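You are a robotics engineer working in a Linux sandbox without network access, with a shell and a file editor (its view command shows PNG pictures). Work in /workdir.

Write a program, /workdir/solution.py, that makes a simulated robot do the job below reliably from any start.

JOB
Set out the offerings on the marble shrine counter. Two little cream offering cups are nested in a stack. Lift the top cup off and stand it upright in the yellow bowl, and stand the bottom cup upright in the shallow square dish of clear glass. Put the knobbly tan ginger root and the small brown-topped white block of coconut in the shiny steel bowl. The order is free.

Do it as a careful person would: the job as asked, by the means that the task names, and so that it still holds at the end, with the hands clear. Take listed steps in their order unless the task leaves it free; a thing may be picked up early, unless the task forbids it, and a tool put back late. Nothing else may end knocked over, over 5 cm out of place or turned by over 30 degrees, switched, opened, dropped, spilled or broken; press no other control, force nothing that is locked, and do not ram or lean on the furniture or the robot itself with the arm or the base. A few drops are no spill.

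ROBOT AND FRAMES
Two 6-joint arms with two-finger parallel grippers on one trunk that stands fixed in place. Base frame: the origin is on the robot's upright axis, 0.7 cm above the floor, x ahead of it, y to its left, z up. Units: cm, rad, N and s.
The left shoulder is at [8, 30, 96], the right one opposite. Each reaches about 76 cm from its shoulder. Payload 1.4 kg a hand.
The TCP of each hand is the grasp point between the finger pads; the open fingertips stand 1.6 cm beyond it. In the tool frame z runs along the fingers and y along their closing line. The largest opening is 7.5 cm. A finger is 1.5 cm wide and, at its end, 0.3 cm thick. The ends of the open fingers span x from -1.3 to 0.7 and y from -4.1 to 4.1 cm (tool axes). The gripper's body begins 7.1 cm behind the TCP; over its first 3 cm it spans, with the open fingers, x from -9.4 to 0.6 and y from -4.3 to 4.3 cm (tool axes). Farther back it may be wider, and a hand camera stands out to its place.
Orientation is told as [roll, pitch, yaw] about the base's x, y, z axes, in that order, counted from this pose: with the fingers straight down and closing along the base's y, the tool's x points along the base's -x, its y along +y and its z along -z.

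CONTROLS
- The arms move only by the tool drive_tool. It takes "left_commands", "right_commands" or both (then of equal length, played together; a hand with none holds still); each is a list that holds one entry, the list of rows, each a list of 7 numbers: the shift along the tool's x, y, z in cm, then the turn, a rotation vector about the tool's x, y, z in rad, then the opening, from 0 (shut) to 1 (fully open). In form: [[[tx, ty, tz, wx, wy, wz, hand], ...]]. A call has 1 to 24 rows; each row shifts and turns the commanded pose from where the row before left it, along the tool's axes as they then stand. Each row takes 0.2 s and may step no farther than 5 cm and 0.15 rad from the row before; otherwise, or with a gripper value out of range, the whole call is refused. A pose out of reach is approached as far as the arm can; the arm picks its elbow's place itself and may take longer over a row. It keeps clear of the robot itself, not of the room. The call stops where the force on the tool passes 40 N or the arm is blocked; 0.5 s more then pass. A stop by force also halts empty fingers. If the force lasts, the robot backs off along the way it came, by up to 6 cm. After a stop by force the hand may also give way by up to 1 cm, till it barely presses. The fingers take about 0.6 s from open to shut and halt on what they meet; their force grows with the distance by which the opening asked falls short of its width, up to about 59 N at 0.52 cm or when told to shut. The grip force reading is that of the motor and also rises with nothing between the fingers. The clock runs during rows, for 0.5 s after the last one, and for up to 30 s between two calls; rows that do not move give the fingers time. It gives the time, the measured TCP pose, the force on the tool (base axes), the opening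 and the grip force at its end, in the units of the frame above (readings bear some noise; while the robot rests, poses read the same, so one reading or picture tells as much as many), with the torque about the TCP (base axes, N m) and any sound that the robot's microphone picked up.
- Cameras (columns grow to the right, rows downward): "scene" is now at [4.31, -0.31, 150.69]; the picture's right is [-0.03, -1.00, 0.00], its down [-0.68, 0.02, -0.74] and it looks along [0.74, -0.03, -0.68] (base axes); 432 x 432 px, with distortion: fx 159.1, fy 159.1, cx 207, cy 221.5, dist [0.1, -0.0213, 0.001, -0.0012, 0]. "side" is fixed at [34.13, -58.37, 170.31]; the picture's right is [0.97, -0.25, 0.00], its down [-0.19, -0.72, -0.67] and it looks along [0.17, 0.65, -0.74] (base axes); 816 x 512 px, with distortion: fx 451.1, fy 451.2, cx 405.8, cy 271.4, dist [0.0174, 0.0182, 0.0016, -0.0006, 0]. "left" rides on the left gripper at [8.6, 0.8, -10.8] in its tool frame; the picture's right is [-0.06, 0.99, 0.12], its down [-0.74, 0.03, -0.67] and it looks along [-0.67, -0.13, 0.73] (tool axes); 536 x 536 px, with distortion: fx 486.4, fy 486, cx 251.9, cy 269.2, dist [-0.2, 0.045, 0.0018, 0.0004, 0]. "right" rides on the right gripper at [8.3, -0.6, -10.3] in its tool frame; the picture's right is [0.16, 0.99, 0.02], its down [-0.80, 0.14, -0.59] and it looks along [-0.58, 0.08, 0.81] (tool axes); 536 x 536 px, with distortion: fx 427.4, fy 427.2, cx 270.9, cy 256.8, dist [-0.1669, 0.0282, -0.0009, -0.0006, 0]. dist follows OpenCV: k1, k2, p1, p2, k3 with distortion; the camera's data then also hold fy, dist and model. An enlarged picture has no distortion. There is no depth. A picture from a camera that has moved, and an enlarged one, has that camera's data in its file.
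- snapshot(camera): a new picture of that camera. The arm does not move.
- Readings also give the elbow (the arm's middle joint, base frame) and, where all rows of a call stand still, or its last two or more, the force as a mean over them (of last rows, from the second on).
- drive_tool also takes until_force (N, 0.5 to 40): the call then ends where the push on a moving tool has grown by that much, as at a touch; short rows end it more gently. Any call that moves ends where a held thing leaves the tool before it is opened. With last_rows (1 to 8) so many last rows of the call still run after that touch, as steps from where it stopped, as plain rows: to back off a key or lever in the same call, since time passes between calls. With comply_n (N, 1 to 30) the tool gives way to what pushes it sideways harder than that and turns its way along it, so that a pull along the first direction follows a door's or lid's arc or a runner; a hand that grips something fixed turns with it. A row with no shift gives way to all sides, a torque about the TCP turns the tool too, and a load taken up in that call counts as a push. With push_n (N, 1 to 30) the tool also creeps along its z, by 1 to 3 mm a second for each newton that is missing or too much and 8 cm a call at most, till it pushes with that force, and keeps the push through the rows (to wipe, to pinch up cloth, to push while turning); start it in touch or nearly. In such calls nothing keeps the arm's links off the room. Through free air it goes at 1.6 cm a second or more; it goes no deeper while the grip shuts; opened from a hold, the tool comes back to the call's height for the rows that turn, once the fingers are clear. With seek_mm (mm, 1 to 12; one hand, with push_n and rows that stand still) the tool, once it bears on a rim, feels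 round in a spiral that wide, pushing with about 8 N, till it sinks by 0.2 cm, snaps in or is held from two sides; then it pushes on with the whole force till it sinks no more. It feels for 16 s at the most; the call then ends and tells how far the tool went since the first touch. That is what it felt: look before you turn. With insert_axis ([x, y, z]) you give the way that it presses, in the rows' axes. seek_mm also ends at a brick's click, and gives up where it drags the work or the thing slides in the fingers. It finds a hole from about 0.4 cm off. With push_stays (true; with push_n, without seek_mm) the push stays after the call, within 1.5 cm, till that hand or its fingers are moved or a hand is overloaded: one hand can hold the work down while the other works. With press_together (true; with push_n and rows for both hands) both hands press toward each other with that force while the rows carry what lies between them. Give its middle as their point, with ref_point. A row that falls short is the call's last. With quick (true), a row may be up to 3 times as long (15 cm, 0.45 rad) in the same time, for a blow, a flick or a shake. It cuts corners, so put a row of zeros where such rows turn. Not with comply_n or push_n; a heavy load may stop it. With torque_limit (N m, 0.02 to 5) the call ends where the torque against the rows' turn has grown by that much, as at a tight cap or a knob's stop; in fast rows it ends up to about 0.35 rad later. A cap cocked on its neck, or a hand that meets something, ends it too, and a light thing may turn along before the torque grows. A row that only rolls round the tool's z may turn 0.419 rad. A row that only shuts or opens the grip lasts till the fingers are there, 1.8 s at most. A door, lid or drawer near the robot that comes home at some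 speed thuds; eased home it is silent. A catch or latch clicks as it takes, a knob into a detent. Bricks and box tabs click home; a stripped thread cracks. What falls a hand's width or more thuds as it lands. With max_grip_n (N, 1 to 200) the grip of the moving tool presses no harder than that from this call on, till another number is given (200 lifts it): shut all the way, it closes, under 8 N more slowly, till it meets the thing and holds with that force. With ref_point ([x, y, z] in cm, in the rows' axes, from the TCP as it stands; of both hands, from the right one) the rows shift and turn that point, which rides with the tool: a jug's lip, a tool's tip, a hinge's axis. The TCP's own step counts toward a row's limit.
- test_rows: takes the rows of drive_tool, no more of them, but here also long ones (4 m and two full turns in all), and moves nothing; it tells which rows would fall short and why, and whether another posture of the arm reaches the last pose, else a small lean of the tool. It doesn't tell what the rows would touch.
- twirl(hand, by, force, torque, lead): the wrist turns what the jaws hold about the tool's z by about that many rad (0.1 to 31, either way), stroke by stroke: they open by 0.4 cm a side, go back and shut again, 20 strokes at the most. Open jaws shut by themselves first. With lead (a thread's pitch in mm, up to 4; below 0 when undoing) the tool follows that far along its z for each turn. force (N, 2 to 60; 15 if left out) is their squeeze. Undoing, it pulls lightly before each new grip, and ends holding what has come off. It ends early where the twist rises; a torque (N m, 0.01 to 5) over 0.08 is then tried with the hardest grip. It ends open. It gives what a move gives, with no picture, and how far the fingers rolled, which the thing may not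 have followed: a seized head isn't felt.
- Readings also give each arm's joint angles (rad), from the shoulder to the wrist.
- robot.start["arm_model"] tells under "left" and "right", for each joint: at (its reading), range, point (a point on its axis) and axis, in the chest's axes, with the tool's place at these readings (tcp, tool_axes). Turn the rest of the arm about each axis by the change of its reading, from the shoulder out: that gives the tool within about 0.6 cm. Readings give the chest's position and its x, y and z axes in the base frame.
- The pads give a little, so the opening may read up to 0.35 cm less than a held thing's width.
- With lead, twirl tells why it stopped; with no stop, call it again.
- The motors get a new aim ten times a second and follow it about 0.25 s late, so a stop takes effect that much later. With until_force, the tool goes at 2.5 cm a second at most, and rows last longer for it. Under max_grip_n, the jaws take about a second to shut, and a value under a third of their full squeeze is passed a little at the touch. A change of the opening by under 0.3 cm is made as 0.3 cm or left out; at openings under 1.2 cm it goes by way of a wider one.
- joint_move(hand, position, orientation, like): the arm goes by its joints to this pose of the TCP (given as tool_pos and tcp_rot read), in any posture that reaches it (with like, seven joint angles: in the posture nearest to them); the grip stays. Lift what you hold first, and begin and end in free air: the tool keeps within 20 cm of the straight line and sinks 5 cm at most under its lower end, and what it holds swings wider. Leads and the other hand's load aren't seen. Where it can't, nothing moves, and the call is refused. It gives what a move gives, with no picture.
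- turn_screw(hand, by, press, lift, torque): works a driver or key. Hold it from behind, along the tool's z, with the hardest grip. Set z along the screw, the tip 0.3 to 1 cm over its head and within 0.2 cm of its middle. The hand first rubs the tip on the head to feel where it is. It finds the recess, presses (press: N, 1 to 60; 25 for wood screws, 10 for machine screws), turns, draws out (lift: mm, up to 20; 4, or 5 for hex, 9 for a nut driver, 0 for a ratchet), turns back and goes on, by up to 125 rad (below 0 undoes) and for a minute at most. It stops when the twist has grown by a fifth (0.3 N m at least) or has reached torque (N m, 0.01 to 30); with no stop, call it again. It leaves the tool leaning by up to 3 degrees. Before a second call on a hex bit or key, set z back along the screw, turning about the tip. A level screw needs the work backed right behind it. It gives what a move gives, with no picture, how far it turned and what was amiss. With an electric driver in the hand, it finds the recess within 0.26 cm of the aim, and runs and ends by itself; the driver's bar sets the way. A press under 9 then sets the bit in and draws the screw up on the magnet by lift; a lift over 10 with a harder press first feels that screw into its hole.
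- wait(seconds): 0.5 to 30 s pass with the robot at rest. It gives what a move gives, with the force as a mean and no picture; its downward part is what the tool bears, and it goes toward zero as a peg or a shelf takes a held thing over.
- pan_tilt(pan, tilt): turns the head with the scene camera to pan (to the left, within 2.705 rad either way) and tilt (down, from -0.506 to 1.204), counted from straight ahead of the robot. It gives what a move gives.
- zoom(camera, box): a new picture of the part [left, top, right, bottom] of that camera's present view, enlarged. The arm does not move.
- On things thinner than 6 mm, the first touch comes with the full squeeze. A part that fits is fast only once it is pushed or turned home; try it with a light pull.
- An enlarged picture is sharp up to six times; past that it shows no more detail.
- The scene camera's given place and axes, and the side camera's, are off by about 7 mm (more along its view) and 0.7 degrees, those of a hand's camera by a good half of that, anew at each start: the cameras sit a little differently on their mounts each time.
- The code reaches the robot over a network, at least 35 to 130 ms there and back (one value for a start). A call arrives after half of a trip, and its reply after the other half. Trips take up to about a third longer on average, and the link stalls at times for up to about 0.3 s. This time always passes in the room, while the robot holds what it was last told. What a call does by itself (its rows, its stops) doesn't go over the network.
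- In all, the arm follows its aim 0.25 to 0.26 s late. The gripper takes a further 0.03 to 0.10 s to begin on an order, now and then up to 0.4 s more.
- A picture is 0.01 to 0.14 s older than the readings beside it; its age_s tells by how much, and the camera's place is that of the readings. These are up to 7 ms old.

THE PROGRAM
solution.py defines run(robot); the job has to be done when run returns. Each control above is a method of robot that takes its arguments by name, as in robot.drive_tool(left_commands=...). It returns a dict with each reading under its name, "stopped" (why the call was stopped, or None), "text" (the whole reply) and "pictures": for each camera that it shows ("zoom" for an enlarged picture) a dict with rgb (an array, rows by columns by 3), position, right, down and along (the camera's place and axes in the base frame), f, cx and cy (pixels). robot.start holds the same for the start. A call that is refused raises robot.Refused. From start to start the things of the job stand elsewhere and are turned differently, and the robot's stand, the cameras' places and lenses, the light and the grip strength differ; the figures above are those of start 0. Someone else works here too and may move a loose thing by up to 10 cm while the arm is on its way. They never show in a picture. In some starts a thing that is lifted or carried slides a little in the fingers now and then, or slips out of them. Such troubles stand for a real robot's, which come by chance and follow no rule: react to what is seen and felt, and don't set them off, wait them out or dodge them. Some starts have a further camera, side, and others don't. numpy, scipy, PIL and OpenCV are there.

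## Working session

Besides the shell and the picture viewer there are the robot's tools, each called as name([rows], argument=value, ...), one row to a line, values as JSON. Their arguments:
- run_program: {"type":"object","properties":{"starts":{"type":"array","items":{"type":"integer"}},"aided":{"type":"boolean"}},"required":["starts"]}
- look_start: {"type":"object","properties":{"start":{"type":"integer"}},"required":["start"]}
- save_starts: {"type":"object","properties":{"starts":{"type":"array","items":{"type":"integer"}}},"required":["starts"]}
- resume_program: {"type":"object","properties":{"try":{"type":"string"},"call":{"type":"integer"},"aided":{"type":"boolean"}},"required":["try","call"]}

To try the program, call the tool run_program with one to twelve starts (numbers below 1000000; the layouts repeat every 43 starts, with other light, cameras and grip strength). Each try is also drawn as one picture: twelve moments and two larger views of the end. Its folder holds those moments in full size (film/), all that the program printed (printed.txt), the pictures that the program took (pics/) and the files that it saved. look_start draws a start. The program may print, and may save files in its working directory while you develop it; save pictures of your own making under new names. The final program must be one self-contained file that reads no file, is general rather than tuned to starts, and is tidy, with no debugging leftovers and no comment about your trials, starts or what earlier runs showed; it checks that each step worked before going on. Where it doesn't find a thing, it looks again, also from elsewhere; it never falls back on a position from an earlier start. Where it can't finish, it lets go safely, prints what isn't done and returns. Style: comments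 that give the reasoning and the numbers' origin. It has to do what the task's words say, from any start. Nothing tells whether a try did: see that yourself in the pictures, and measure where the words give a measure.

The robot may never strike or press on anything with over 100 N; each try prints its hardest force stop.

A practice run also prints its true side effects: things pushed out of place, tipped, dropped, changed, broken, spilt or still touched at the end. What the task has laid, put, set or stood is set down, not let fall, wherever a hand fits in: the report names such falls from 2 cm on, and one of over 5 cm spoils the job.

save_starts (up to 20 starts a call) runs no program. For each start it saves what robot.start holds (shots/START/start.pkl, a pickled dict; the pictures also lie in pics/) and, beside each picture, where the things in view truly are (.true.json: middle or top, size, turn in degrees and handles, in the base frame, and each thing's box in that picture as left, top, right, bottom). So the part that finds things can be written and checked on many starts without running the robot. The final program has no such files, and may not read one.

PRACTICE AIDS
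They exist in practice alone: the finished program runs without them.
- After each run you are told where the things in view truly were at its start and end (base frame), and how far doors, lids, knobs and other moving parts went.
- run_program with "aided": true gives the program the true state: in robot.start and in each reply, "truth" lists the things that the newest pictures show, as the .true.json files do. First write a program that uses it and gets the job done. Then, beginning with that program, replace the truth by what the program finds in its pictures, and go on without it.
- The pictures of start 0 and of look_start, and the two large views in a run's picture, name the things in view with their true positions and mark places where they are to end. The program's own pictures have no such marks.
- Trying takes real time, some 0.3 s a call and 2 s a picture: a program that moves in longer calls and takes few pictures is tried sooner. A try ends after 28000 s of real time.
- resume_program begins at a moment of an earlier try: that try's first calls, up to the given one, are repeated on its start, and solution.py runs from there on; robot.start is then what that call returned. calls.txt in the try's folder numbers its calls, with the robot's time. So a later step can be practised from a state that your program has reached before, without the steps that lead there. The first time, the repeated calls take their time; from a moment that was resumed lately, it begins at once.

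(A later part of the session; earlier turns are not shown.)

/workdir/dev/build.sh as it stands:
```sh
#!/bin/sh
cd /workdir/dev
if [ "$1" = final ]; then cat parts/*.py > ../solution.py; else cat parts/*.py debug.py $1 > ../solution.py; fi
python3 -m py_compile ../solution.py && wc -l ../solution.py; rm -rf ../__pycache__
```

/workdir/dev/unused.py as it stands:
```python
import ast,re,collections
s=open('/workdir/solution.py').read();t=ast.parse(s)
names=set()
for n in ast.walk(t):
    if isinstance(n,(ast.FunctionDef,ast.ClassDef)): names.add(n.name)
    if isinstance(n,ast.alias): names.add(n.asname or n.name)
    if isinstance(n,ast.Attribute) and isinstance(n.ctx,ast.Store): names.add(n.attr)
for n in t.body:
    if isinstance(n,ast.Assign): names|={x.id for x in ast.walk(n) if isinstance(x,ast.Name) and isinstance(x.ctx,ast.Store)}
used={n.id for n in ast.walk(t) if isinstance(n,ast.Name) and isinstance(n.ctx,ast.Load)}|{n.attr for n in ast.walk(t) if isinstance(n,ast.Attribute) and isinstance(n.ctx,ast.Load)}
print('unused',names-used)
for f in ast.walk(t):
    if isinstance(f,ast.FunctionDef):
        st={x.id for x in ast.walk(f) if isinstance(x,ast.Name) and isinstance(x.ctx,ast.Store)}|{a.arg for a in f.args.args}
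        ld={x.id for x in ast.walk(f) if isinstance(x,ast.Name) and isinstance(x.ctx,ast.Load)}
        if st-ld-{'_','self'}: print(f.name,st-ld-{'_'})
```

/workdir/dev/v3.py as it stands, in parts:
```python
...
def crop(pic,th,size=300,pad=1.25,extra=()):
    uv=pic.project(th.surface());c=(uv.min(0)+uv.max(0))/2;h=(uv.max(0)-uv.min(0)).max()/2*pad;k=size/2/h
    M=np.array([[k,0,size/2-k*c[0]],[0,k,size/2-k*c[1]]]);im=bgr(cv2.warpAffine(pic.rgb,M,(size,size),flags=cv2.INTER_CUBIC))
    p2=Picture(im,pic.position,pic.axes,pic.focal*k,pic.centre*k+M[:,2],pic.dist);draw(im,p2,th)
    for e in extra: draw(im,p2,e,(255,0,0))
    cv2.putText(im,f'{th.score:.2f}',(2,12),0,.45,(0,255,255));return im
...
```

run_program(starts=[343,300,324,339,214,257,321,331], aided=true)

```text
start 343: the program ran to its end; ended at 81 s after 48 calls; force stops 0; side effects: none; picture: runs/117_start343/film.png
truly, at the start (base frame, cm): offering cup middle [57.0, 7.0, 98.0], turned -176.0 degrees; yellow dish middle [75.4, 1.0, 98.1], turned -87.0 degrees; offering cup middle [57.0, 7.0, 96.9], turned -176.0 degrees; glass ashtray middle [58.1, -22.0, 96.3], turned -134.0 degrees; fresh ginger root middle [61.1, 41.8, 96.2], turned 95.0 degrees; weighing bowl middle [59.7, 25.9, 97.8], turned 121.0 degrees; dried coconut piece middle [52.3, 40.4, 95.9], turned -170.0 degrees; pagoda ornament middle [72.9, -14.8, 110.1], turned -129.0 degrees; pagoda ornament middle [78.0, -45.3, 113.9], turned 174.0 degrees; pagoda ornament middle [71.5, 41.9, 107.2], turned 173.0 degrees; incense bowl middle [57.2, 64.6, 99.6], turned -178.0 degrees
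truly, at the end (base frame, cm): offering cup middle [57.0, 7.0, 98.0], turned -176.0 degrees; yellow dish middle [72.5, 2.7, 98.1], turned -81.0 degrees; offering cup middle [57.0, 7.0, 96.9], turned -176.0 degrees; glass ashtray middle [58.1, -22.0, 96.3], turned -134.0 degrees; fresh ginger root middle [61.1, 41.8, 96.2], turned 95.0 degrees; weighing bowl middle [59.7, 25.9, 97.8], turned 121.0 degrees; dried coconut piece middle [52.3, 40.4, 95.9], turned -170.0 degrees

start 300: the program ran to its end; ended at 77 s after 51 calls; force stops 0; side effects: none; picture: runs/117_start300/film.png
truly, at the start (base frame, cm): offering cup middle [57.0, 7.0, 98.0], turned -176.0 degrees; yellow dish middle [75.4, 1.0, 98.1], turned -87.0 degrees; offering cup middle [57.0, 7.0, 96.9], turned -176.0 degrees; glass ashtray middle [58.1, -22.0, 96.3], turned -134.0 degrees; fresh ginger root middle [61.1, 41.8, 96.2], turned 95.0 degrees; weighing bowl middle [59.7, 25.9, 97.8], turned 121.0 degrees; dried coconut piece middle [52.3, 40.4, 95.9], turned -170.0 degrees; pagoda ornament middle [72.9, -14.8, 110.1], turned -129.0 degrees; pagoda ornament middle [78.0, -45.3, 113.9], turned 174.0 degrees; pagoda ornament middle [71.5, 41.9, 107.2], turned 173.0 degrees; incense bowl middle [57.2, 64.6, 99.6], turned -178.0 degrees
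truly, at the end (base frame, cm): offering cup middle [57.0, 7.0, 98.0], turned -176.0 degrees; yellow dish middle [71.9, 1.7, 98.1], turned -85.0 degrees; offering cup middle [57.0, 7.0, 96.9], turned -176.0 degrees; glass ashtray middle [58.1, -22.0, 96.3], turned -134.0 degrees; fresh ginger root middle [61.1, 41.8, 96.2], turned 95.0 degrees; weighing bowl middle [59.7, 25.9, 97.8], turned 121.0 degrees; dried coconut piece middle [52.3, 40.4, 95.9], turned -170.0 degrees

start 324: the program ran to its end; ended at 124 s after 92 calls; force stops 0; side effects: none; picture: runs/117_start324/film.png
truly, at the start (base frame, cm): offering cup middle [60.3, -0.5, 98.7], turned -177.0 degrees; yellow dish middle [73.5, -3.8, 98.8], turned 17.0 degrees; offering cup middle [60.3, -0.5, 97.5], turned -177.0 degrees; glass ashtray middle [64.1, -26.9, 97.0], turned 60.0 degrees; fresh ginger root middle [61.5, 37.1, 96.8], turned -91.0 degrees; weighing bowl middle [71.3, 12.4, 98.5], turned -103.0 degrees; dried coconut piece middle [63.6, 24.8, 96.5], turned -162.0 degrees; incense bowl middle [62.3, 55.8, 100.3], turned -162.0 degrees; pagoda ornament middle [77.5, 40.8, 107.2], turned 145.0 degrees; pagoda ornament middle [79.4, -19.2, 111.7], turned 176.0 degrees
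truly, at the end (base frame, cm): offering cup middle [60.3, -0.5, 98.7], turned -177.0 degrees; yellow dish middle [71.2, -5.3, 98.8], turned 16.0 degrees; offering cup middle [60.3, -0.5, 97.5], turned -177.0 degrees; glass ashtray middle [64.1, -26.9, 97.0], turned 60.0 degrees; fresh ginger root middle [61.5, 37.1, 96.8], turned -91.0 degrees; weighing bowl middle [68.4, 13.3, 98.5], turned -103.0 degrees; dried coconut piece middle [63.6, 24.8, 96.5], turned -162.0 degrees

start 339: the program ran to its end; ended at 80 s after 48 calls; force stops 0; side effects: none; picture: runs/117_start339/film.png
truly, at the start (base frame, cm): offering cup middle [55.9, -12.1, 97.3], turned 177.0 degrees; yellow dish middle [54.5, -28.4, 97.3], turned 63.0 degrees; offering cup middle [55.9, -12.1, 96.1], turned 177.0 degrees; glass ashtray middle [54.0, -45.7, 95.7], turned -76.0 degrees; fresh ginger root middle [62.4, 12.8, 95.4], turned 36.0 degrees; weighing bowl middle [69.8, -5.1, 97.1], turned 146.0 degrees; dried coconut piece middle [56.9, 25.9, 95.1], turned -49.0 degrees; incense bowl middle [63.4, 44.9, 98.8], turned 144.0 degrees; pagoda ornament middle [70.7, 22.8, 105.7], turned -175.0 degrees; pagoda ornament middle [71.3, -33.1, 110.4], turned 125.0 degrees
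truly, at the end (base frame, cm): offering cup middle [55.9, -12.1, 97.3], turned 177.0 degrees; yellow dish middle [54.5, -28.4, 97.3], turned 63.0 degrees; offering cup middle [55.9, -12.1, 96.1], turned 177.0 degrees; glass ashtray middle [54.0, -45.7, 95.7], turned -76.0 degrees; fresh ginger root middle [62.4, 12.8, 95.4], turned 36.0 degrees; weighing bowl middle [66.9, -5.8, 97.1], turned 148.0 degrees; dried coconut piece middle [56.9, 25.9, 95.1], turned -49.0 degrees

start 214: the program ran to its end; ended at 72 s after 47 calls; force stops 0; side effects: none; picture: runs/117_start214/film.png
truly, at the start (base frame, cm): offering cup middle [57.0, 7.0, 98.0], turned -176.0 degrees; yellow dish middle [75.4, 1.0, 98.1], turned -87.0 degrees; offering cup middle [57.0, 7.0, 96.9], turned -176.0 degrees; glass ashtray middle [58.1, -22.0, 96.3], turned -134.0 degrees; fresh ginger root middle [61.1, 41.8, 96.2], turned 95.0 degrees; weighing bowl middle [59.7, 25.9, 97.8], turned 121.0 degrees; dried coconut piece middle [52.3, 40.4, 95.9], turned -170.0 degrees; pagoda ornament middle [72.9, -14.8, 110.1], turned -129.0 degrees; pagoda ornament middle [78.0, -45.3, 113.9], turned 174.0 degrees; pagoda ornament middle [71.5, 41.9, 107.2], turned 173.0 degrees
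truly, at the end (base frame, cm): offering cup middle [57.0, 7.0, 98.0], turned -176.0 degrees; yellow dish middle [73.0, 1.4, 98.1], turned -94.0 degrees; offering cup middle [57.0, 7.0, 96.9], turned -176.0 degrees; glass ashtray middle [58.1, -22.0, 96.3], turned -134.0 degrees; fresh ginger root middle [61.1, 41.8, 96.2], turned 95.0 degrees; weighing bowl middle [59.7, 25.9, 97.8], turned 121.0 degrees; dried coconut piece middle [52.3, 40.4, 95.9], turned -170.0 degrees

start 257: the program ran to its end; ended at 81 s after 48 calls; force stops 0; side effects: none; picture: runs/117_start257/film.png
truly, at the start (base frame, cm): offering cup middle [57.0, 7.0, 98.0], turned -176.0 degrees; yellow dish middle [75.4, 1.0, 98.1], turned -87.0 degrees; offering cup middle [57.0, 7.0, 96.9], turned -176.0 degrees; glass ashtray middle [58.1, -22.0, 96.3], turned -134.0 degrees; fresh ginger root middle [61.1, 41.8, 96.2], turned 95.0 degrees; weighing bowl middle [59.7, 25.9, 97.8], turned 121.0 degrees; dried coconut piece middle [52.3, 40.4, 95.9], turned -170.0 degrees; pagoda ornament middle [72.9, -14.8, 110.1], turned -129.0 degrees; pagoda ornament middle [78.0, -45.3, 113.9], turned 174.0 degrees; pagoda ornament middle [71.5, 41.9, 107.2], turned 173.0 degrees; incense bowl middle [57.2, 64.6, 99.6], turned -178.0 degrees
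truly, at the end (base frame, cm): offering cup middle [57.0, 7.0, 98.0], turned -176.0 degrees; yellow dish middle [71.4, 2.0, 98.1], turned -81.0 degrees; offering cup middle [57.0, 7.0, 96.9], turned -176.0 degrees; glass ashtray middle [58.1, -22.0, 96.3], turned -134.0 degrees; fresh ginger root middle [61.1, 41.8, 96.2], turned 95.0 degrees; weighing bowl middle [59.7, 25.9, 97.8], turned 121.0 degrees; dried coconut piece middle [52.3, 40.4, 95.9], turned -170.0 degrees

start 321: the program ran to its end; ended at 12 s after 9 calls; force stops 0; side effects: none; picture: runs/117_start321/film.png
truly, at the start (base frame, cm): offering cup middle [60.1, 2.0, 98.9], turned -174.0 degrees; yellow dish middle [73.0, -3.4, 99.0], turned 106.0 degrees; offering cup middle [60.1, 2.0, 97.7], turned -174.0 degrees; glass ashtray middle [60.2, -28.7, 97.2], turned 72.0 degrees; fresh ginger root middle [62.4, 37.5, 97.0], turned 153.0 degrees; weighing bowl middle [56.9, 16.4, 98.7], turned -112.0 degrees; dried coconut piece middle [53.7, 38.6, 96.7], turned 8.0 degrees; incense bowl middle [58.0, 59.2, 100.4], turned 148.0 degrees; pagoda ornament middle [79.3, -15.5, 110.9], turned -179.0 degrees
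truly, at the end (base frame, cm): offering cup middle [60.1, 2.0, 98.9], turned -174.0 degrees; yellow dish middle [73.0, -3.4, 99.0], turned 106.0 degrees; offering cup middle [60.1, 2.0, 97.7], turned -174.0 degrees; glass ashtray middle [60.2, -28.7, 97.2], turned 72.0 degrees; fresh ginger root middle [62.4, 37.5, 97.0], turned 153.0 degrees; weighing bowl middle [56.9, 16.4, 98.7], turned -112.0 degrees; dried coconut piece middle [53.7, 38.6, 96.7], turned 8.0 degrees

start 331: the program ran to its end; ended at 85 s after 49 calls; force stops 0; side effects: none; picture: runs/117_start331/film.png
truly, at the start (base frame, cm): offering cup middle [56.6, -9.3, 97.2], turned 175.0 degrees; yellow dish middle [54.1, -28.7, 97.2], turned -20.0 degrees; offering cup middle [56.6, -9.3, 96.0], turned 175.0 degrees; glass ashtray middle [54.0, -42.9, 95.4], turned 84.0 degrees; fresh ginger root middle [53.7, 20.0, 95.3], turned -174.0 degrees; weighing bowl middle [71.2, 5.0, 97.0], turned -85.0 degrees; dried coconut piece middle [63.5, 25.0, 95.0], turned 2.0 degrees; incense bowl middle [65.5, 47.9, 98.7], turned 146.0 degrees; pagoda ornament middle [77.2, 30.4, 105.7], turned -178.0 degrees; pagoda ornament middle [68.2, -32.4, 108.4], turned -155.0 degrees
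truly, at the end (base frame, cm): offering cup middle [56.6, -9.3, 97.2], turned 175.0 degrees; yellow dish middle [54.1, -28.7, 97.2], turned -20.0 degrees; offering cup middle [56.6, -9.3, 96.0], turned 175.0 degrees; glass ashtray middle [54.0, -42.9, 95.4], turned 84.0 degrees; fresh ginger root middle [53.7, 20.0, 95.3], turned -174.0 degrees; weighing bowl middle [67.1, 6.2, 97.0], turned -99.0 degrees; dried coconut piece middle [63.5, 25.0, 95.0], turned 2.0 degrees
```

```bash
cd /workdir; for d in runs/117_*; do echo $d; grep -E "HAUL|SIGHT|   haul|PRINT" $d/log.txt | awk '/haul/{if(n++)next} /HAUL/{n=0} 1' | cut -c1-130; done
```

```text
runs/117_start214
 14   37.7 HAUL left yellow step [-3.14  1.52 -0.1 ] rolls [41, 35, 29] ([75.4, 1.0, 98.1], -87, 0) reach 75.98
 17   42.7    SIGHT 0.76 [-0.11 -0.02  0.11] tool [-0.13 -0.   -0.09] at [-0.19  0.1   0.07] lean 1
 23   47.9    haul 0.00 0.22 [ 70.93  -1.8  100.18] ([76.7, 1.1, 99.2], -92, 18) [(57.0, 7.0, 98.0, 0)]
runs/117_start257
 14   44.6 HAUL left yellow step [-3.57  1.24 -0.14] rolls [41, 29, 23] ([75.4, 1.0, 98.1], -87, 0) reach 75.52
 18   50.6    SIGHT 0.69 [0.38 0.17 0.07] tool [0.18 0.36 0.13] at [-0.04 -0.05  0.04] lean 2
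 24   55.8    haul 0.00 0.72 [70.71 -0.86 99.71] ([75.8, 1.7, 99.0], -81, 17) [(57.0, 7.0, 98.0, 0)]
runs/117_start300
 14   39.8 HAUL left yellow step [-3.38  0.82 -0.05] rolls [41, 35, 35] ([75.4, 1.0, 98.1], -87, 0) reach 76.21
 19   46.5    SIGHT 0.85 [0.09 0.06 0.12] tool [-0.02  0.16 -0.01] at [ 0.05 -0.   -0.48] lean 1
 28   54.9    haul 0.00 0.57 [70.97 -0.71 98.93] ([75.7, 1.4, 99.2], -85, 19) [(57.0, 7.0, 98.0, 0)]
runs/117_start321
runs/117_start324
 14   43.2 HAUL right yellow step [-3.03 -1.72 -0.08] rolls [35, 29, 23] ([73.5, -3.8, 98.8], 17, 0) reach 73.14
 18   48.3    SIGHT 0.86 [0.06 0.28 0.03] tool [0.13 0.25 0.07] at [-0.02  0.01  0.08] lean 0
 25   55.3    haul 0.00 0.50 [ 72.26  -8.17 100.93] ([73.8, -3.3, 99.7], 13, 13) [(60.3, -0.5, 98.7, 0)]
 55   88.6 HAUL left steel step [-3.25  0.8   0.  ] rolls [9, 9, 9] ([71.3, 12.4, 98.5], -103, 0) reach 67.43
 59   94.2    SIGHT 0.45 [0.18 0.33 0.24] tool [-0.14  0.4  -0.11] at [-0.02 -0.05 -0.09] lean 1
 68  102.3    haul 0.00 0.31 [ 68.07   8.28 101.18] ([71.5, 12.4, 98.6], -102, 2) [(60.3, -0.5, 98.7, 0)]
runs/117_start331
 14   46.4 HAUL left steel step [-3.28  0.91 -0.02] rolls [-15, -9, -9] ([71.2, 5.0, 97.0], -85, 0) reach 70.19
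 18   53.9    SIGHT 0.73 [ 0.08 -0.52 -0.57] tool [ 0.56 -0.35  0.4 ] at [-0.05 -0.07 -0.11] lean 0
 26   61.3    haul 0.00 0.73 [71.86 10.91 97.02] ([70.1, 4.9, 97.1], -99, 3) [(56.6, -9.3, 97.2, 0)]
runs/117_start339
 14   42.7 HAUL right steel step [-3.24 -0.83 -0.02] rolls [15, 9, 9] ([69.8, -5.1, 97.1], 146, 0) reach 69.65
 18   49.8    SIGHT 0.56 [ 0.03  0.04 -0.11] tool [0.1  0.01 0.07] at [ 0.02 -0.02  0.11] lean 0
 24   55.4    haul 0.00 0.71 [ 66.8  -10.45  99.77] ([69.7, -5.0, 97.2], 148, 2) [(55.9, -12.1, 97.3, 0)]
runs/117_start343
 14   46.7 HAUL left yellow step [-3.02  1.35 -0.05] rolls [41, 35, 35] ([75.4, 1.0, 98.1], -87, 0) reach 76.04
 19   53.6    SIGHT 0.73 [ 0.9   0.27 -0.11] tool [0.51 0.62 0.49] at [ 0.01  0.28 -1.7 ] lean 1
 25   59.2    haul 0.00 0.72 [ 71.99  -1.56 100.57] ([75.8, 1.7, 99.5], -81, 19) [(57.0, 7.0, 98.0, 0)]
```

```bash
cd /workdir/dev; sh build.sh final; awk 'length>120' ../solution.py; python3 unused.py; cp ../solution.py old/solution_118.py; grep -n -i -E "truth|debug|open\(|start [0-9]|trial|earlier run" ../solution.py; grep -n -A26 "    def haul(self, arm, bowl" ../solution.py
```

```text
1954 ../solution.py
unused {'run'}
1836:    def haul(self, arm, bowl, poses):
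1837-        """Pinch a bowl's rim at the first of these poses, and take it through the others a centimetre up."""
1838-        position, axes = poses[0]
1839-        self.planner(arm).go(arm.nearest(position + 4 * up_the_pads(axes), axes))
1840-        arm.settle(arm.nearest(position, axes), 0.25, 2)
1841-        # The hand's error changes as the wrist rolls, and from too shallow a pinch the bowl would spin away.
1842-        aim = arm.sight_point(bowl, position)
1843-        arm.settle(arm.nearest(aim, axes), 0.25, 3)
1844-        try:
1845-            for opening in (2.5, 1.2, 0):  # by degrees, so that the first pad to touch doesn't flick it
1846-                arm.grip(opening)
1847-            if not 0.1 < arm.width() < 2:  # the wall and its curve keep the pads about half a centimetre apart
1848-                raise Setback("the fingers missed its rim")
1849-            # The arm gives as it takes the weight, and so grips deeper.
1850-            offset = aim * LEVEL + arm.pose()[0] * UP - position
1851-            arm.follow([arm.nearest(place + offset + UP, axes) for place, axes in poses], pace=0.7)
1852-            # Untrimmed, for a hand that presses the bowl down would jerk it as the fingers open.
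1853-            arm.follow([arm.nearest(poses[-1][0] + offset, poses[-1][1])], pace=0.7)
1854-        finally:
1855-            arm.release(RIM_OPENING)
1856-            position, axes = arm.pose()
1857-            arm.follow([arm.nearest(position + rise * up_the_pads(axes), axes) for rise in (2, 4)], pace=1.2)
1858-
1859-    def back_off(self, arm, name):
1860-        """Leave a step that failed: set the load down on bare marble, and rise over all that is loose."""
1861-        for _ in range(2):
1862-            if arm.held:
```

run_program(starts=[348,349,350,351,352,353,354,355])

```text
start 348: the program ran to its end; ended at 271 s after 175 calls; force stops 0; side effects: none; picture: runs/118_start348/film.png
truly, at the start (base frame, cm): offering cup middle [56.8, -12.3, 97.5], turned 176.0 degrees; yellow dish middle [59.5, -31.5, 97.6], turned 162.0 degrees; offering cup middle [56.8, -12.3, 96.3], turned 176.0 degrees; glass ashtray middle [57.8, -46.9, 95.9], turned -122.0 degrees; fresh ginger root middle [65.0, 29.7, 95.6], turned -56.0 degrees; weighing bowl middle [57.8, 4.1, 97.3], turned -95.0 degrees; dried coconut piece middle [55.1, 22.0, 95.3], turned -145.0 degrees; incense bowl middle [64.8, 44.9, 99.1], turned -162.0 degrees; pagoda ornament middle [78.9, 20.7, 107.4], turned -172.0 degrees
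truly, at the end (base frame, cm): offering cup middle [58.6, -31.5, 96.7], turned 154.0 degrees; yellow dish middle [59.5, -31.5, 97.6], turned 162.0 degrees; offering cup middle [58.4, -47.3, 97.3], turned 136.0 degrees; glass ashtray middle [57.8, -46.9, 95.9], turned -122.0 degrees; fresh ginger root middle [59.4, 3.6, 96.0], turned -46.0 degrees; weighing bowl middle [58.3, 3.8, 97.3], turned -96.0 degrees; dried coconut piece middle [56.6, 4.7, 97.0], turned 154.0 degrees

start 349: the program ran to its end; ended at 328 s after 216 calls; force stops 0; side effects: none; picture: runs/118_start349/film.png
truly, at the start (base frame, cm): offering cup middle [53.2, -10.5, 97.2], turned 180.0 degrees; yellow dish middle [58.3, -24.3, 97.2], turned -97.0 degrees; offering cup middle [53.2, -10.5, 96.0], turned 180.0 degrees; glass ashtray middle [52.6, -44.6, 95.4], turned 105.0 degrees; fresh ginger root middle [61.6, 24.9, 95.3], turned 107.0 degrees; weighing bowl middle [66.3, -1.3, 97.0], turned -105.0 degrees; dried coconut piece middle [56.6, 15.6, 95.0], turned 39.0 degrees; incense bowl middle [58.2, 45.6, 98.7], turned 126.0 degrees; pagoda ornament middle [73.3, 31.5, 105.9], turned 140.0 degrees; pagoda ornament middle [73.5, -29.1, 108.5], turned 159.0 degrees
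truly, at the end (base frame, cm): offering cup middle [57.1, -24.5, 96.4], turned 163.0 degrees; yellow dish middle [58.3, -24.3, 97.2], turned -97.0 degrees; offering cup middle [53.0, -44.7, 96.8], turned 129.0 degrees; glass ashtray middle [52.6, -44.6, 95.4], turned 105.0 degrees; fresh ginger root middle [64.2, 0.3, 95.7], turned 143.0 degrees; weighing bowl middle [63.4, 0.0, 97.0], turned -103.0 degrees; dried coconut piece middle [61.5, 0.8, 96.7], turned -25.0 degrees
Moving the bottom cup: the bottom cup is no longer where it was.

start 350: the program ran to its end; ended at 414 s after 257 calls; force stops 0; side effects: none; picture: runs/118_start350/film.png
truly, at the start (base frame, cm): offering cup middle [55.2, -4.6, 97.4], turned 179.0 degrees; yellow dish middle [55.9, -18.3, 97.5], turned -12.0 degrees; offering cup middle [55.2, -4.6, 96.2], turned 179.0 degrees; glass ashtray middle [56.4, -33.3, 95.7], turned -87.0 degrees; fresh ginger root middle [63.2, 34.0, 95.5], turned -42.0 degrees; weighing bowl middle [64.5, 2.8, 97.2], turned -92.0 degrees; dried coconut piece middle [61.8, 22.8, 95.2], turned 108.0 degrees; incense bowl middle [61.3, 51.0, 99.0], turned -133.0 degrees; pagoda ornament middle [73.6, 34.3, 107.2], turned 141.0 degrees
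truly, at the end (base frame, cm): offering cup middle [56.1, -18.4, 96.6], turned 157.0 degrees; yellow dish middle [55.9, -18.3, 97.5], turned -12.0 degrees; offering cup middle [56.8, -33.2, 97.1], turned -46.0 degrees; glass ashtray middle [56.4, -33.3, 95.7], turned -87.0 degrees; fresh ginger root middle [65.5, 3.3, 95.9], turned -17.0 degrees; weighing bowl middle [64.5, 2.8, 97.2], turned -92.0 degrees; dried coconut piece middle [66.3, 3.8, 97.8], turned 81.0 degrees
Moving the bottom cup: the bottom cup is no longer where it was.
Moving the bottom cup: the load slipped out of the right hand.

start 351: the program ran to its end; ended at 287 s after 179 calls; force stops 0; side effects: none; picture: runs/118_start351/film.png
truly, at the start (base frame, cm): offering cup middle [54.8, 6.5, 98.7], turned 179.0 degrees; yellow dish middle [65.8, 0.2, 98.7], turned -178.0 degrees; offering cup middle [54.8, 6.5, 97.5], turned 179.0 degrees; glass ashtray middle [50.6, -27.8, 97.0], turned 16.0 degrees; fresh ginger root middle [61.9, 39.0, 96.8], turned 108.0 degrees; weighing bowl middle [64.7, 21.9, 98.5], turned -145.0 degrees; dried coconut piece middle [55.0, 47.5, 96.5], turned 76.0 degrees; pagoda ornament middle [72.1, -19.5, 110.4], turned 171.0 degrees
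truly, at the end (base frame, cm): offering cup middle [66.0, 0.0, 97.9], turned -167.0 degrees; yellow dish middle [65.8, 0.2, 98.7], turned -178.0 degrees; offering cup middle [51.4, -27.8, 98.4], turned 145.0 degrees; glass ashtray middle [50.6, -27.8, 97.0], turned 16.0 degrees; fresh ginger root middle [66.0, 22.1, 97.2], turned 81.0 degrees; weighing bowl middle [64.7, 21.9, 98.5], turned -145.0 degrees; dried coconut piece middle [65.4, 23.3, 99.1], turned 7.0 degrees

start 352: the program ran to its end; ended at 286 s after 174 calls; force stops 0; side effects: none; picture: runs/118_start352/film.png
truly, at the start (base frame, cm): offering cup middle [59.7, -17.1, 98.5], turned 175.0 degrees; yellow dish middle [59.4, -30.8, 98.6], turned -16.0 degrees; offering cup middle [59.7, -17.1, 97.3], turned 175.0 degrees; glass ashtray middle [56.9, -50.1, 96.8], turned 167.0 degrees; fresh ginger root middle [57.8, 9.7, 96.6], turned 2.0 degrees; weighing bowl middle [76.8, -8.0, 98.3], turned -120.0 degrees; dried coconut piece middle [61.6, 25.3, 96.3], turned 4.0 degrees; incense bowl middle [70.1, 38.8, 100.1], turned 124.0 degrees
truly, at the end (base frame, cm): offering cup middle [59.7, -30.8, 97.7], turned 160.0 degrees; yellow dish middle [59.4, -30.8, 98.6], turned -16.0 degrees; offering cup middle [57.0, -50.1, 98.2], turned 140.0 degrees; glass ashtray middle [56.9, -50.1, 96.8], turned 167.0 degrees; fresh ginger root middle [68.8, -12.1, 97.0], turned 17.0 degrees; weighing bowl middle [67.8, -10.6, 98.3], turned -119.0 degrees; dried coconut piece middle [66.0, -9.9, 97.3], turned -41.0 degrees
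Moving the steel bowl: the steel bowl is no longer where it was.

start 353: the program ran to its end; ended at 264 s after 174 calls; force stops 0; side effects: none; picture: runs/118_start353/film.png
truly, at the start (base frame, cm): offering cup middle [53.8, -2.0, 98.8], turned -179.0 degrees; yellow dish middle [51.7, -13.3, 98.9], turned 135.0 degrees; offering cup middle [53.8, -2.0, 97.6], turned -179.0 degrees; glass ashtray middle [58.9, -32.6, 97.1], turned -156.0 degrees; fresh ginger root middle [62.8, 35.5, 96.9], turned 61.0 degrees; weighing bowl middle [60.9, 16.0, 98.6], turned -145.0 degrees; dried coconut piece middle [49.2, 32.6, 96.6], turned -1.0 degrees; incense bowl middle [58.5, 54.6, 100.4], turned -141.0 degrees
truly, at the end (base frame, cm): offering cup middle [51.9, -13.3, 98.0], turned 167.0 degrees; yellow dish middle [51.7, -13.3, 98.9], turned 135.0 degrees; offering cup middle [59.5, -32.6, 98.5], turned -171.0 degrees; glass ashtray middle [58.9, -32.6, 97.1], turned -156.0 degrees; fresh ginger root middle [61.2, 14.3, 97.3], turned -61.0 degrees; weighing bowl middle [61.2, 15.6, 98.6], turned -144.0 degrees; dried coconut piece middle [63.0, 16.6, 97.6], turned -49.0 degrees

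start 354: the program ran to its end; ended at 260 s after 177 calls; force stops 0; side effects: none; picture: runs/118_start354/film.png
truly, at the start (base frame, cm): offering cup middle [59.8, -8.7, 97.5], turned -179.0 degrees; yellow dish middle [63.3, -24.7, 97.6], turned 101.0 degrees; offering cup middle [59.8, -8.7, 96.4], turned -179.0 degrees; glass ashtray middle [64.2, -39.4, 95.9], turned -175.0 degrees; fresh ginger root middle [58.0, 32.3, 95.7], turned -165.0 degrees; weighing bowl middle [65.4, 4.7, 97.3], turned -174.0 degrees; dried coconut piece middle [64.4, 25.1, 95.4], turned 2.0 degrees; incense bowl middle [63.2, 46.9, 99.1], turned -134.0 degrees; pagoda ornament middle [77.7, 33.7, 106.7], turned 144.0 degrees; pagoda ornament middle [78.6, -26.0, 110.1], turned 172.0 degrees
truly, at the end (base frame, cm): offering cup middle [64.2, -23.7, 96.8], turned 166.0 degrees; yellow dish middle [63.3, -24.7, 97.6], turned 101.0 degrees; offering cup middle [64.8, -39.1, 97.3], turned 151.0 degrees; glass ashtray middle [64.2, -39.4, 95.9], turned -175.0 degrees; fresh ginger root middle [65.8, 5.0, 96.1], turned 158.0 degrees; weighing bowl middle [65.6, 4.7, 97.3], turned -174.0 degrees; dried coconut piece middle [66.2, 5.8, 97.9], turned -23.0 degrees

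start 355: the program ran to its end; ended at 418 s after 239 calls; force stops 0; side effects: none; picture: runs/118_start355/film.png
truly, at the start (base frame, cm): offering cup middle [62.1, 1.3, 98.3], turned 176.0 degrees; yellow dish middle [73.9, -6.5, 98.4], turned -37.0 degrees; offering cup middle [62.1, 1.3, 97.1], turned 176.0 degrees; glass ashtray middle [63.5, -27.3, 96.6], turned -23.0 degrees; fresh ginger root middle [66.7, 35.8, 96.4], turned 118.0 degrees; weighing bowl middle [68.9, 14.9, 98.1], turned 90.0 degrees; dried coconut piece middle [61.2, 43.9, 96.1], turned 61.0 degrees; pagoda ornament middle [75.0, -47.0, 114.1], turned -141.0 degrees; incense bowl middle [70.9, 56.4, 99.9], turned -154.0 degrees; pagoda ornament middle [80.7, -23.2, 110.7], turned -174.0 degrees; pagoda ornament middle [82.4, 35.9, 106.9], turned -161.0 degrees
truly, at the end (base frame, cm): offering cup middle [70.5, -7.7, 97.5], turned 165.0 degrees; yellow dish middle [70.3, -7.6, 98.4], turned -38.0 degrees; offering cup middle [64.2, -27.4, 98.0], turned 153.0 degrees; glass ashtray middle [63.5, -27.3, 96.6], turned -23.0 degrees; fresh ginger root middle [71.0, 15.9, 98.4], turned 169.0 degrees; weighing bowl middle [69.0, 14.9, 98.1], turned 90.0 degrees; dried coconut piece middle [69.0, 15.0, 96.5], turned -5.0 degrees
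Moving the ginger: the fingers missed the ginger.
```

run_program(starts=[356,357,358,359,360,361,362,363])

```text
start 356: the program ran to its end; ended at 250 s after 173 calls; force stops 0; side effects: none; picture: runs/119_start356/film.png
truly, at the start (base frame, cm): offering cup middle [52.1, -5.4, 98.4], turned 178.0 degrees; yellow dish middle [54.9, -16.5, 98.5], turned 93.0 degrees; offering cup middle [52.1, -5.4, 97.2], turned 178.0 degrees; glass ashtray middle [56.0, -32.4, 96.6], turned 134.0 degrees; fresh ginger root middle [59.9, 23.2, 96.5], turned 120.0 degrees; weighing bowl middle [53.8, 9.5, 98.2], turned 153.0 degrees; dried coconut piece middle [62.6, 30.6, 96.2], turned -20.0 degrees; incense bowl middle [58.1, 52.1, 99.9], turned -145.0 degrees; pagoda ornament middle [70.2, -23.2, 109.7], turned 162.0 degrees; pagoda ornament middle [71.0, 37.0, 107.3], turned -169.0 degrees
truly, at the end (base frame, cm): offering cup middle [55.3, -16.4, 97.6], turned 164.0 degrees; yellow dish middle [54.9, -16.5, 98.5], turned 93.0 degrees; offering cup middle [56.5, -32.8, 98.0], turned 165.0 degrees; glass ashtray middle [56.0, -32.4, 96.6], turned 134.0 degrees; fresh ginger root middle [53.2, 8.1, 96.9], turned 101.0 degrees; weighing bowl middle [53.7, 8.9, 98.2], turned 155.0 degrees; dried coconut piece middle [54.9, 10.1, 97.8], turned 29.0 degrees

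start 357: the program ran to its end; ended at 272 s after 182 calls; force stops 0; side effects: none; picture: runs/119_start357/film.png
truly, at the start (base frame, cm): offering cup middle [59.0, -4.3, 98.7], turned -177.0 degrees; yellow dish middle [63.8, -17.2, 98.8], turned 17.0 degrees; offering cup middle [59.0, -4.3, 97.5], turned -177.0 degrees; glass ashtray middle [58.6, -31.0, 97.0], turned -180.0 degrees; fresh ginger root middle [53.9, 32.9, 96.8], turned -76.0 degrees; weighing bowl middle [64.6, 12.8, 98.5], turned 164.0 degrees; dried coconut piece middle [60.3, 37.1, 96.5], turned 79.0 degrees; pagoda ornament middle [75.7, -26.3, 111.4], turned 137.0 degrees; incense bowl middle [60.9, 54.1, 100.3], turned -141.0 degrees
truly, at the end (base frame, cm): offering cup middle [63.7, -17.2, 97.9], turned 170.0 degrees; yellow dish middle [63.8, -17.1, 98.8], turned 17.0 degrees; offering cup middle [58.5, -31.2, 98.4], turned 156.0 degrees; glass ashtray middle [58.6, -31.0, 97.0], turned -180.0 degrees; fresh ginger root middle [65.0, 14.0, 97.2], turned 7.0 degrees; weighing bowl middle [64.7, 12.8, 98.5], turned 164.0 degrees; dried coconut piece middle [65.0, 14.5, 99.1], turned 76.0 degrees

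start 358: the program ran to its end; ended at 290 s after 196 calls; force stops 0; side effects: none; picture: runs/119_start358/film.png
truly, at the start (base frame, cm): offering cup middle [56.3, -2.1, 97.5], turned 176.0 degrees; yellow dish middle [71.9, -4.5, 97.6], turned 76.0 degrees; offering cup middle [56.3, -2.1, 96.3], turned 176.0 degrees; glass ashtray middle [57.3, -27.1, 95.7], turned -53.0 degrees; fresh ginger root middle [60.6, 22.9, 95.6], turned 90.0 degrees; weighing bowl middle [54.7, 8.9, 97.3], turned 172.0 degrees; dried coconut piece middle [59.1, 31.5, 95.3], turned -54.0 degrees; pagoda ornament middle [73.6, 36.0, 105.6], turned 133.0 degrees; incense bowl middle [65.6, 53.0, 99.0], turned 133.0 degrees
truly, at the end (base frame, cm): offering cup middle [69.4, -5.7, 96.7], turned 166.0 degrees; yellow dish middle [69.0, -6.1, 97.6], turned 74.0 degrees; offering cup middle [57.2, -27.1, 97.2], turned 146.0 degrees; glass ashtray middle [57.3, -27.1, 95.7], turned -53.0 degrees; fresh ginger root middle [52.5, 8.9, 96.0], turned 98.0 degrees; weighing bowl middle [54.7, 8.9, 97.3], turned 172.0 degrees; dried coconut piece middle [55.7, 9.1, 96.3], turned -93.0 degrees

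start 359: the program ran to its end; ended at 272 s after 190 calls; force stops 0; side effects: none; picture: runs/119_start359/film.png
truly, at the start (base frame, cm): offering cup middle [31.3, -57.2, 98.0], turned 128.0 degrees; yellow dish middle [36.5, -66.3, 98.1], turned 21.0 degrees; offering cup middle [31.3, -57.2, 96.8], turned 128.0 degrees; glass ashtray middle [9.0, -82.6, 96.4], turned 5.0 degrees; fresh ginger root middle [52.4, -42.8, 96.1], turned 146.0 degrees; weighing bowl middle [48.8, -54.1, 97.8], turned 116.0 degrees; dried coconut piece middle [62.1, -46.0, 95.8], turned 126.0 degrees; pagoda ornament middle [28.7, -81.8, 110.4], turned 153.0 degrees
truly, at the end (base frame, cm): offering cup middle [36.9, -66.6, 97.2], turned 126.0 degrees; yellow dish middle [36.5, -66.2, 98.1], turned 21.0 degrees; offering cup middle [9.1, -83.0, 97.8], turned 95.0 degrees; glass ashtray middle [9.0, -82.6, 96.4], turned 5.0 degrees; fresh ginger root middle [48.7, -54.9, 96.5], turned 95.0 degrees; weighing bowl middle [48.9, -54.4, 97.8], turned 116.0 degrees; dried coconut piece middle [50.6, -53.5, 97.4], turned -162.0 degrees
Moving the bottom cup: the bottom cup is no longer where it was.

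start 360: the program ran to its end; ended at 348 s after 224 calls; force stops 0; side effects: none; picture: runs/119_start360/film.png
truly, at the start (base frame, cm): offering cup middle [59.3, -8.9, 97.0], turned 177.0 degrees; yellow dish middle [59.3, -21.7, 97.1], turned -94.0 degrees; offering cup middle [59.3, -8.9, 95.8], turned 177.0 degrees; glass ashtray middle [55.6, -41.8, 95.3], turned 64.0 degrees; fresh ginger root middle [56.6, 16.1, 95.1], turned 82.0 degrees; weighing bowl middle [75.8, 10.7, 96.8], turned -40.0 degrees; dried coconut piece middle [63.5, 36.1, 94.8], turned 144.0 degrees; incense bowl middle [68.0, 48.5, 98.5], turned 170.0 degrees; pagoda ornament middle [72.9, -32.2, 109.4], turned 179.0 degrees; pagoda ornament middle [78.5, 32.3, 106.4], turned 131.0 degrees
truly, at the end (base frame, cm): offering cup middle [59.3, -21.6, 96.2], turned 163.0 degrees; yellow dish middle [59.3, -21.7, 97.1], turned -94.0 degrees; offering cup middle [55.9, -42.0, 96.7], turned 148.0 degrees; glass ashtray middle [55.6, -41.8, 95.3], turned 64.0 degrees; fresh ginger root middle [73.0, 11.7, 95.5], turned 156.0 degrees; weighing bowl middle [72.9, 11.4, 96.8], turned -40.0 degrees; dried coconut piece middle [75.6, 11.8, 96.7], turned 96.0 degrees

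start 361: the program ran to its end; ended at 261 s after 171 calls; force stops 0; side effects: none; picture: runs/119_start361/film.png
truly, at the start (base frame, cm): offering cup middle [53.5, -3.2, 98.6], turned 177.0 degrees; yellow dish middle [50.3, -15.1, 98.7], turned 7.0 degrees; offering cup middle [53.5, -3.2, 97.4], turned 177.0 degrees; glass ashtray middle [54.3, -32.3, 96.9], turned 111.0 degrees; fresh ginger root middle [59.7, 31.0, 96.7], turned -143.0 degrees; weighing bowl middle [68.5, 15.6, 98.4], turned 170.0 degrees; dried coconut piece middle [51.8, 35.3, 96.4], turned 138.0 degrees; incense bowl middle [60.3, 54.4, 100.2], turned 175.0 degrees; pagoda ornament middle [71.6, 32.2, 108.5], turned 155.0 degrees; pagoda ornament middle [72.6, -30.2, 110.8], turned -177.0 degrees
truly, at the end (base frame, cm): offering cup middle [50.5, -15.1, 97.8], turned 165.0 degrees; yellow dish middle [50.3, -15.1, 98.7], turned 7.0 degrees; offering cup middle [54.6, -32.2, 98.3], turned 179.0 degrees; glass ashtray middle [54.3, -32.3, 96.9], turned 111.0 degrees; fresh ginger root middle [69.0, 15.2, 97.1], turned 156.0 degrees; weighing bowl middle [68.6, 15.5, 98.4], turned 170.0 degrees; dried coconut piece middle [68.6, 13.4, 97.8], turned 178.0 degrees

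start 362: the program ran to its end; ended at 264 s after 160 calls; force stops 0; side effects: none; picture: runs/119_start362/film.png
truly, at the start (base frame, cm): offering cup middle [50.4, -9.1, 97.1], turned 180.0 degrees; yellow dish middle [60.0, -16.1, 97.2], turned -176.0 degrees; offering cup middle [50.4, -9.1, 95.9], turned 180.0 degrees; glass ashtray middle [53.6, -31.0, 95.4], turned 9.0 degrees; fresh ginger root middle [50.7, 27.1, 95.2], turned -97.0 degrees; weighing bowl middle [61.5, -0.1, 96.9], turned -172.0 degrees; dried coconut piece middle [58.5, 29.4, 94.9], turned 124.0 degrees; incense bowl middle [56.1, 46.7, 98.6], turned -178.0 degrees; pagoda ornament middle [69.8, -35.1, 109.1], turned -179.0 degrees; pagoda ornament middle [70.6, 33.5, 105.6], turned -160.0 degrees
truly, at the end (base frame, cm): offering cup middle [60.3, -16.0, 96.3], turned 168.0 degrees; yellow dish middle [60.0, -16.1, 97.2], turned -176.0 degrees; offering cup middle [53.8, -31.2, 96.8], turned 152.0 degrees; glass ashtray middle [53.6, -31.0, 95.4], turned 9.0 degrees; fresh ginger root middle [62.1, -0.5, 95.6], turned 142.0 degrees; weighing bowl middle [61.5, -0.1, 96.9], turned -173.0 degrees; dried coconut piece middle [61.3, -2.1, 96.7], turned 37.0 degrees

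start 363: the program ran to its end; ended at 261 s after 171 calls; force stops 0; side effects: none; picture: runs/119_start363/film.png
truly, at the start (base frame, cm): offering cup middle [56.5, -1.1, 98.2], turned -174.0 degrees; yellow dish middle [65.2, -13.2, 98.3], turned -169.0 degrees; offering cup middle [56.5, -1.1, 97.0], turned -174.0 degrees; glass ashtray middle [64.6, -35.9, 96.5], turned 11.0 degrees; fresh ginger root middle [57.1, 42.1, 96.3], turned 168.0 degrees; weighing bowl middle [68.8, 16.5, 98.0], turned 10.0 degrees; dried coconut piece middle [55.4, 25.4, 96.0], turned -60.0 degrees; incense bowl middle [54.0, 57.1, 99.8], turned -169.0 degrees; pagoda ornament middle [76.6, -26.3, 110.1], turned 134.0 degrees; pagoda ornament middle [68.3, 36.5, 107.7], turned 178.0 degrees; pagoda ornament middle [77.1, -47.1, 115.9], turned 144.0 degrees
truly, at the end (base frame, cm): offering cup middle [65.3, -13.3, 97.4], turned 171.0 degrees; yellow dish middle [65.2, -13.2, 98.3], turned -169.0 degrees; offering cup middle [64.9, -35.9, 97.9], turned 147.0 degrees; glass ashtray middle [64.6, -35.9, 96.5], turned 11.0 degrees; fresh ginger root middle [68.7, 15.9, 96.8], turned -152.0 degrees; weighing bowl middle [68.7, 16.6, 98.0], turned 9.0 degrees; dried coconut piece middle [67.9, 18.4, 97.2], turned 26.0 degrees
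```

```bash
cd /workdir/runs; cat > /tmp/ends.py <<'E'
import sys,glob
from PIL import Image,ImageDraw
ds=[d for p in sys.argv[1:] for d in sorted(glob.glob(p+'_start*'))]
w,h=190,130
m=Image.new('RGB',(2*(4*w+10),h*((len(ds)+1)//2)))
for k,d in enumerate(ds):
    z=sorted(glob.glob(d+'/pics/*_zoom.png'))[-6:][1:5][::-1]
    x,y=(k%2)*(4*w+10),(k//2)*h
    for j,n in enumerate(z): m.paste(Image.open(n).convert('RGB').crop((0,20,432,316)).resize((w,h),Image.LANCZOS),(x+j*w,y))
    ImageDraw.Draw(m).text((x+3,y+2),d[-3:],fill=(255,0,0))
m.save('/tmp/m.png')
E
python3 /tmp/ends.py 118 119
```

```text
(no output)
```

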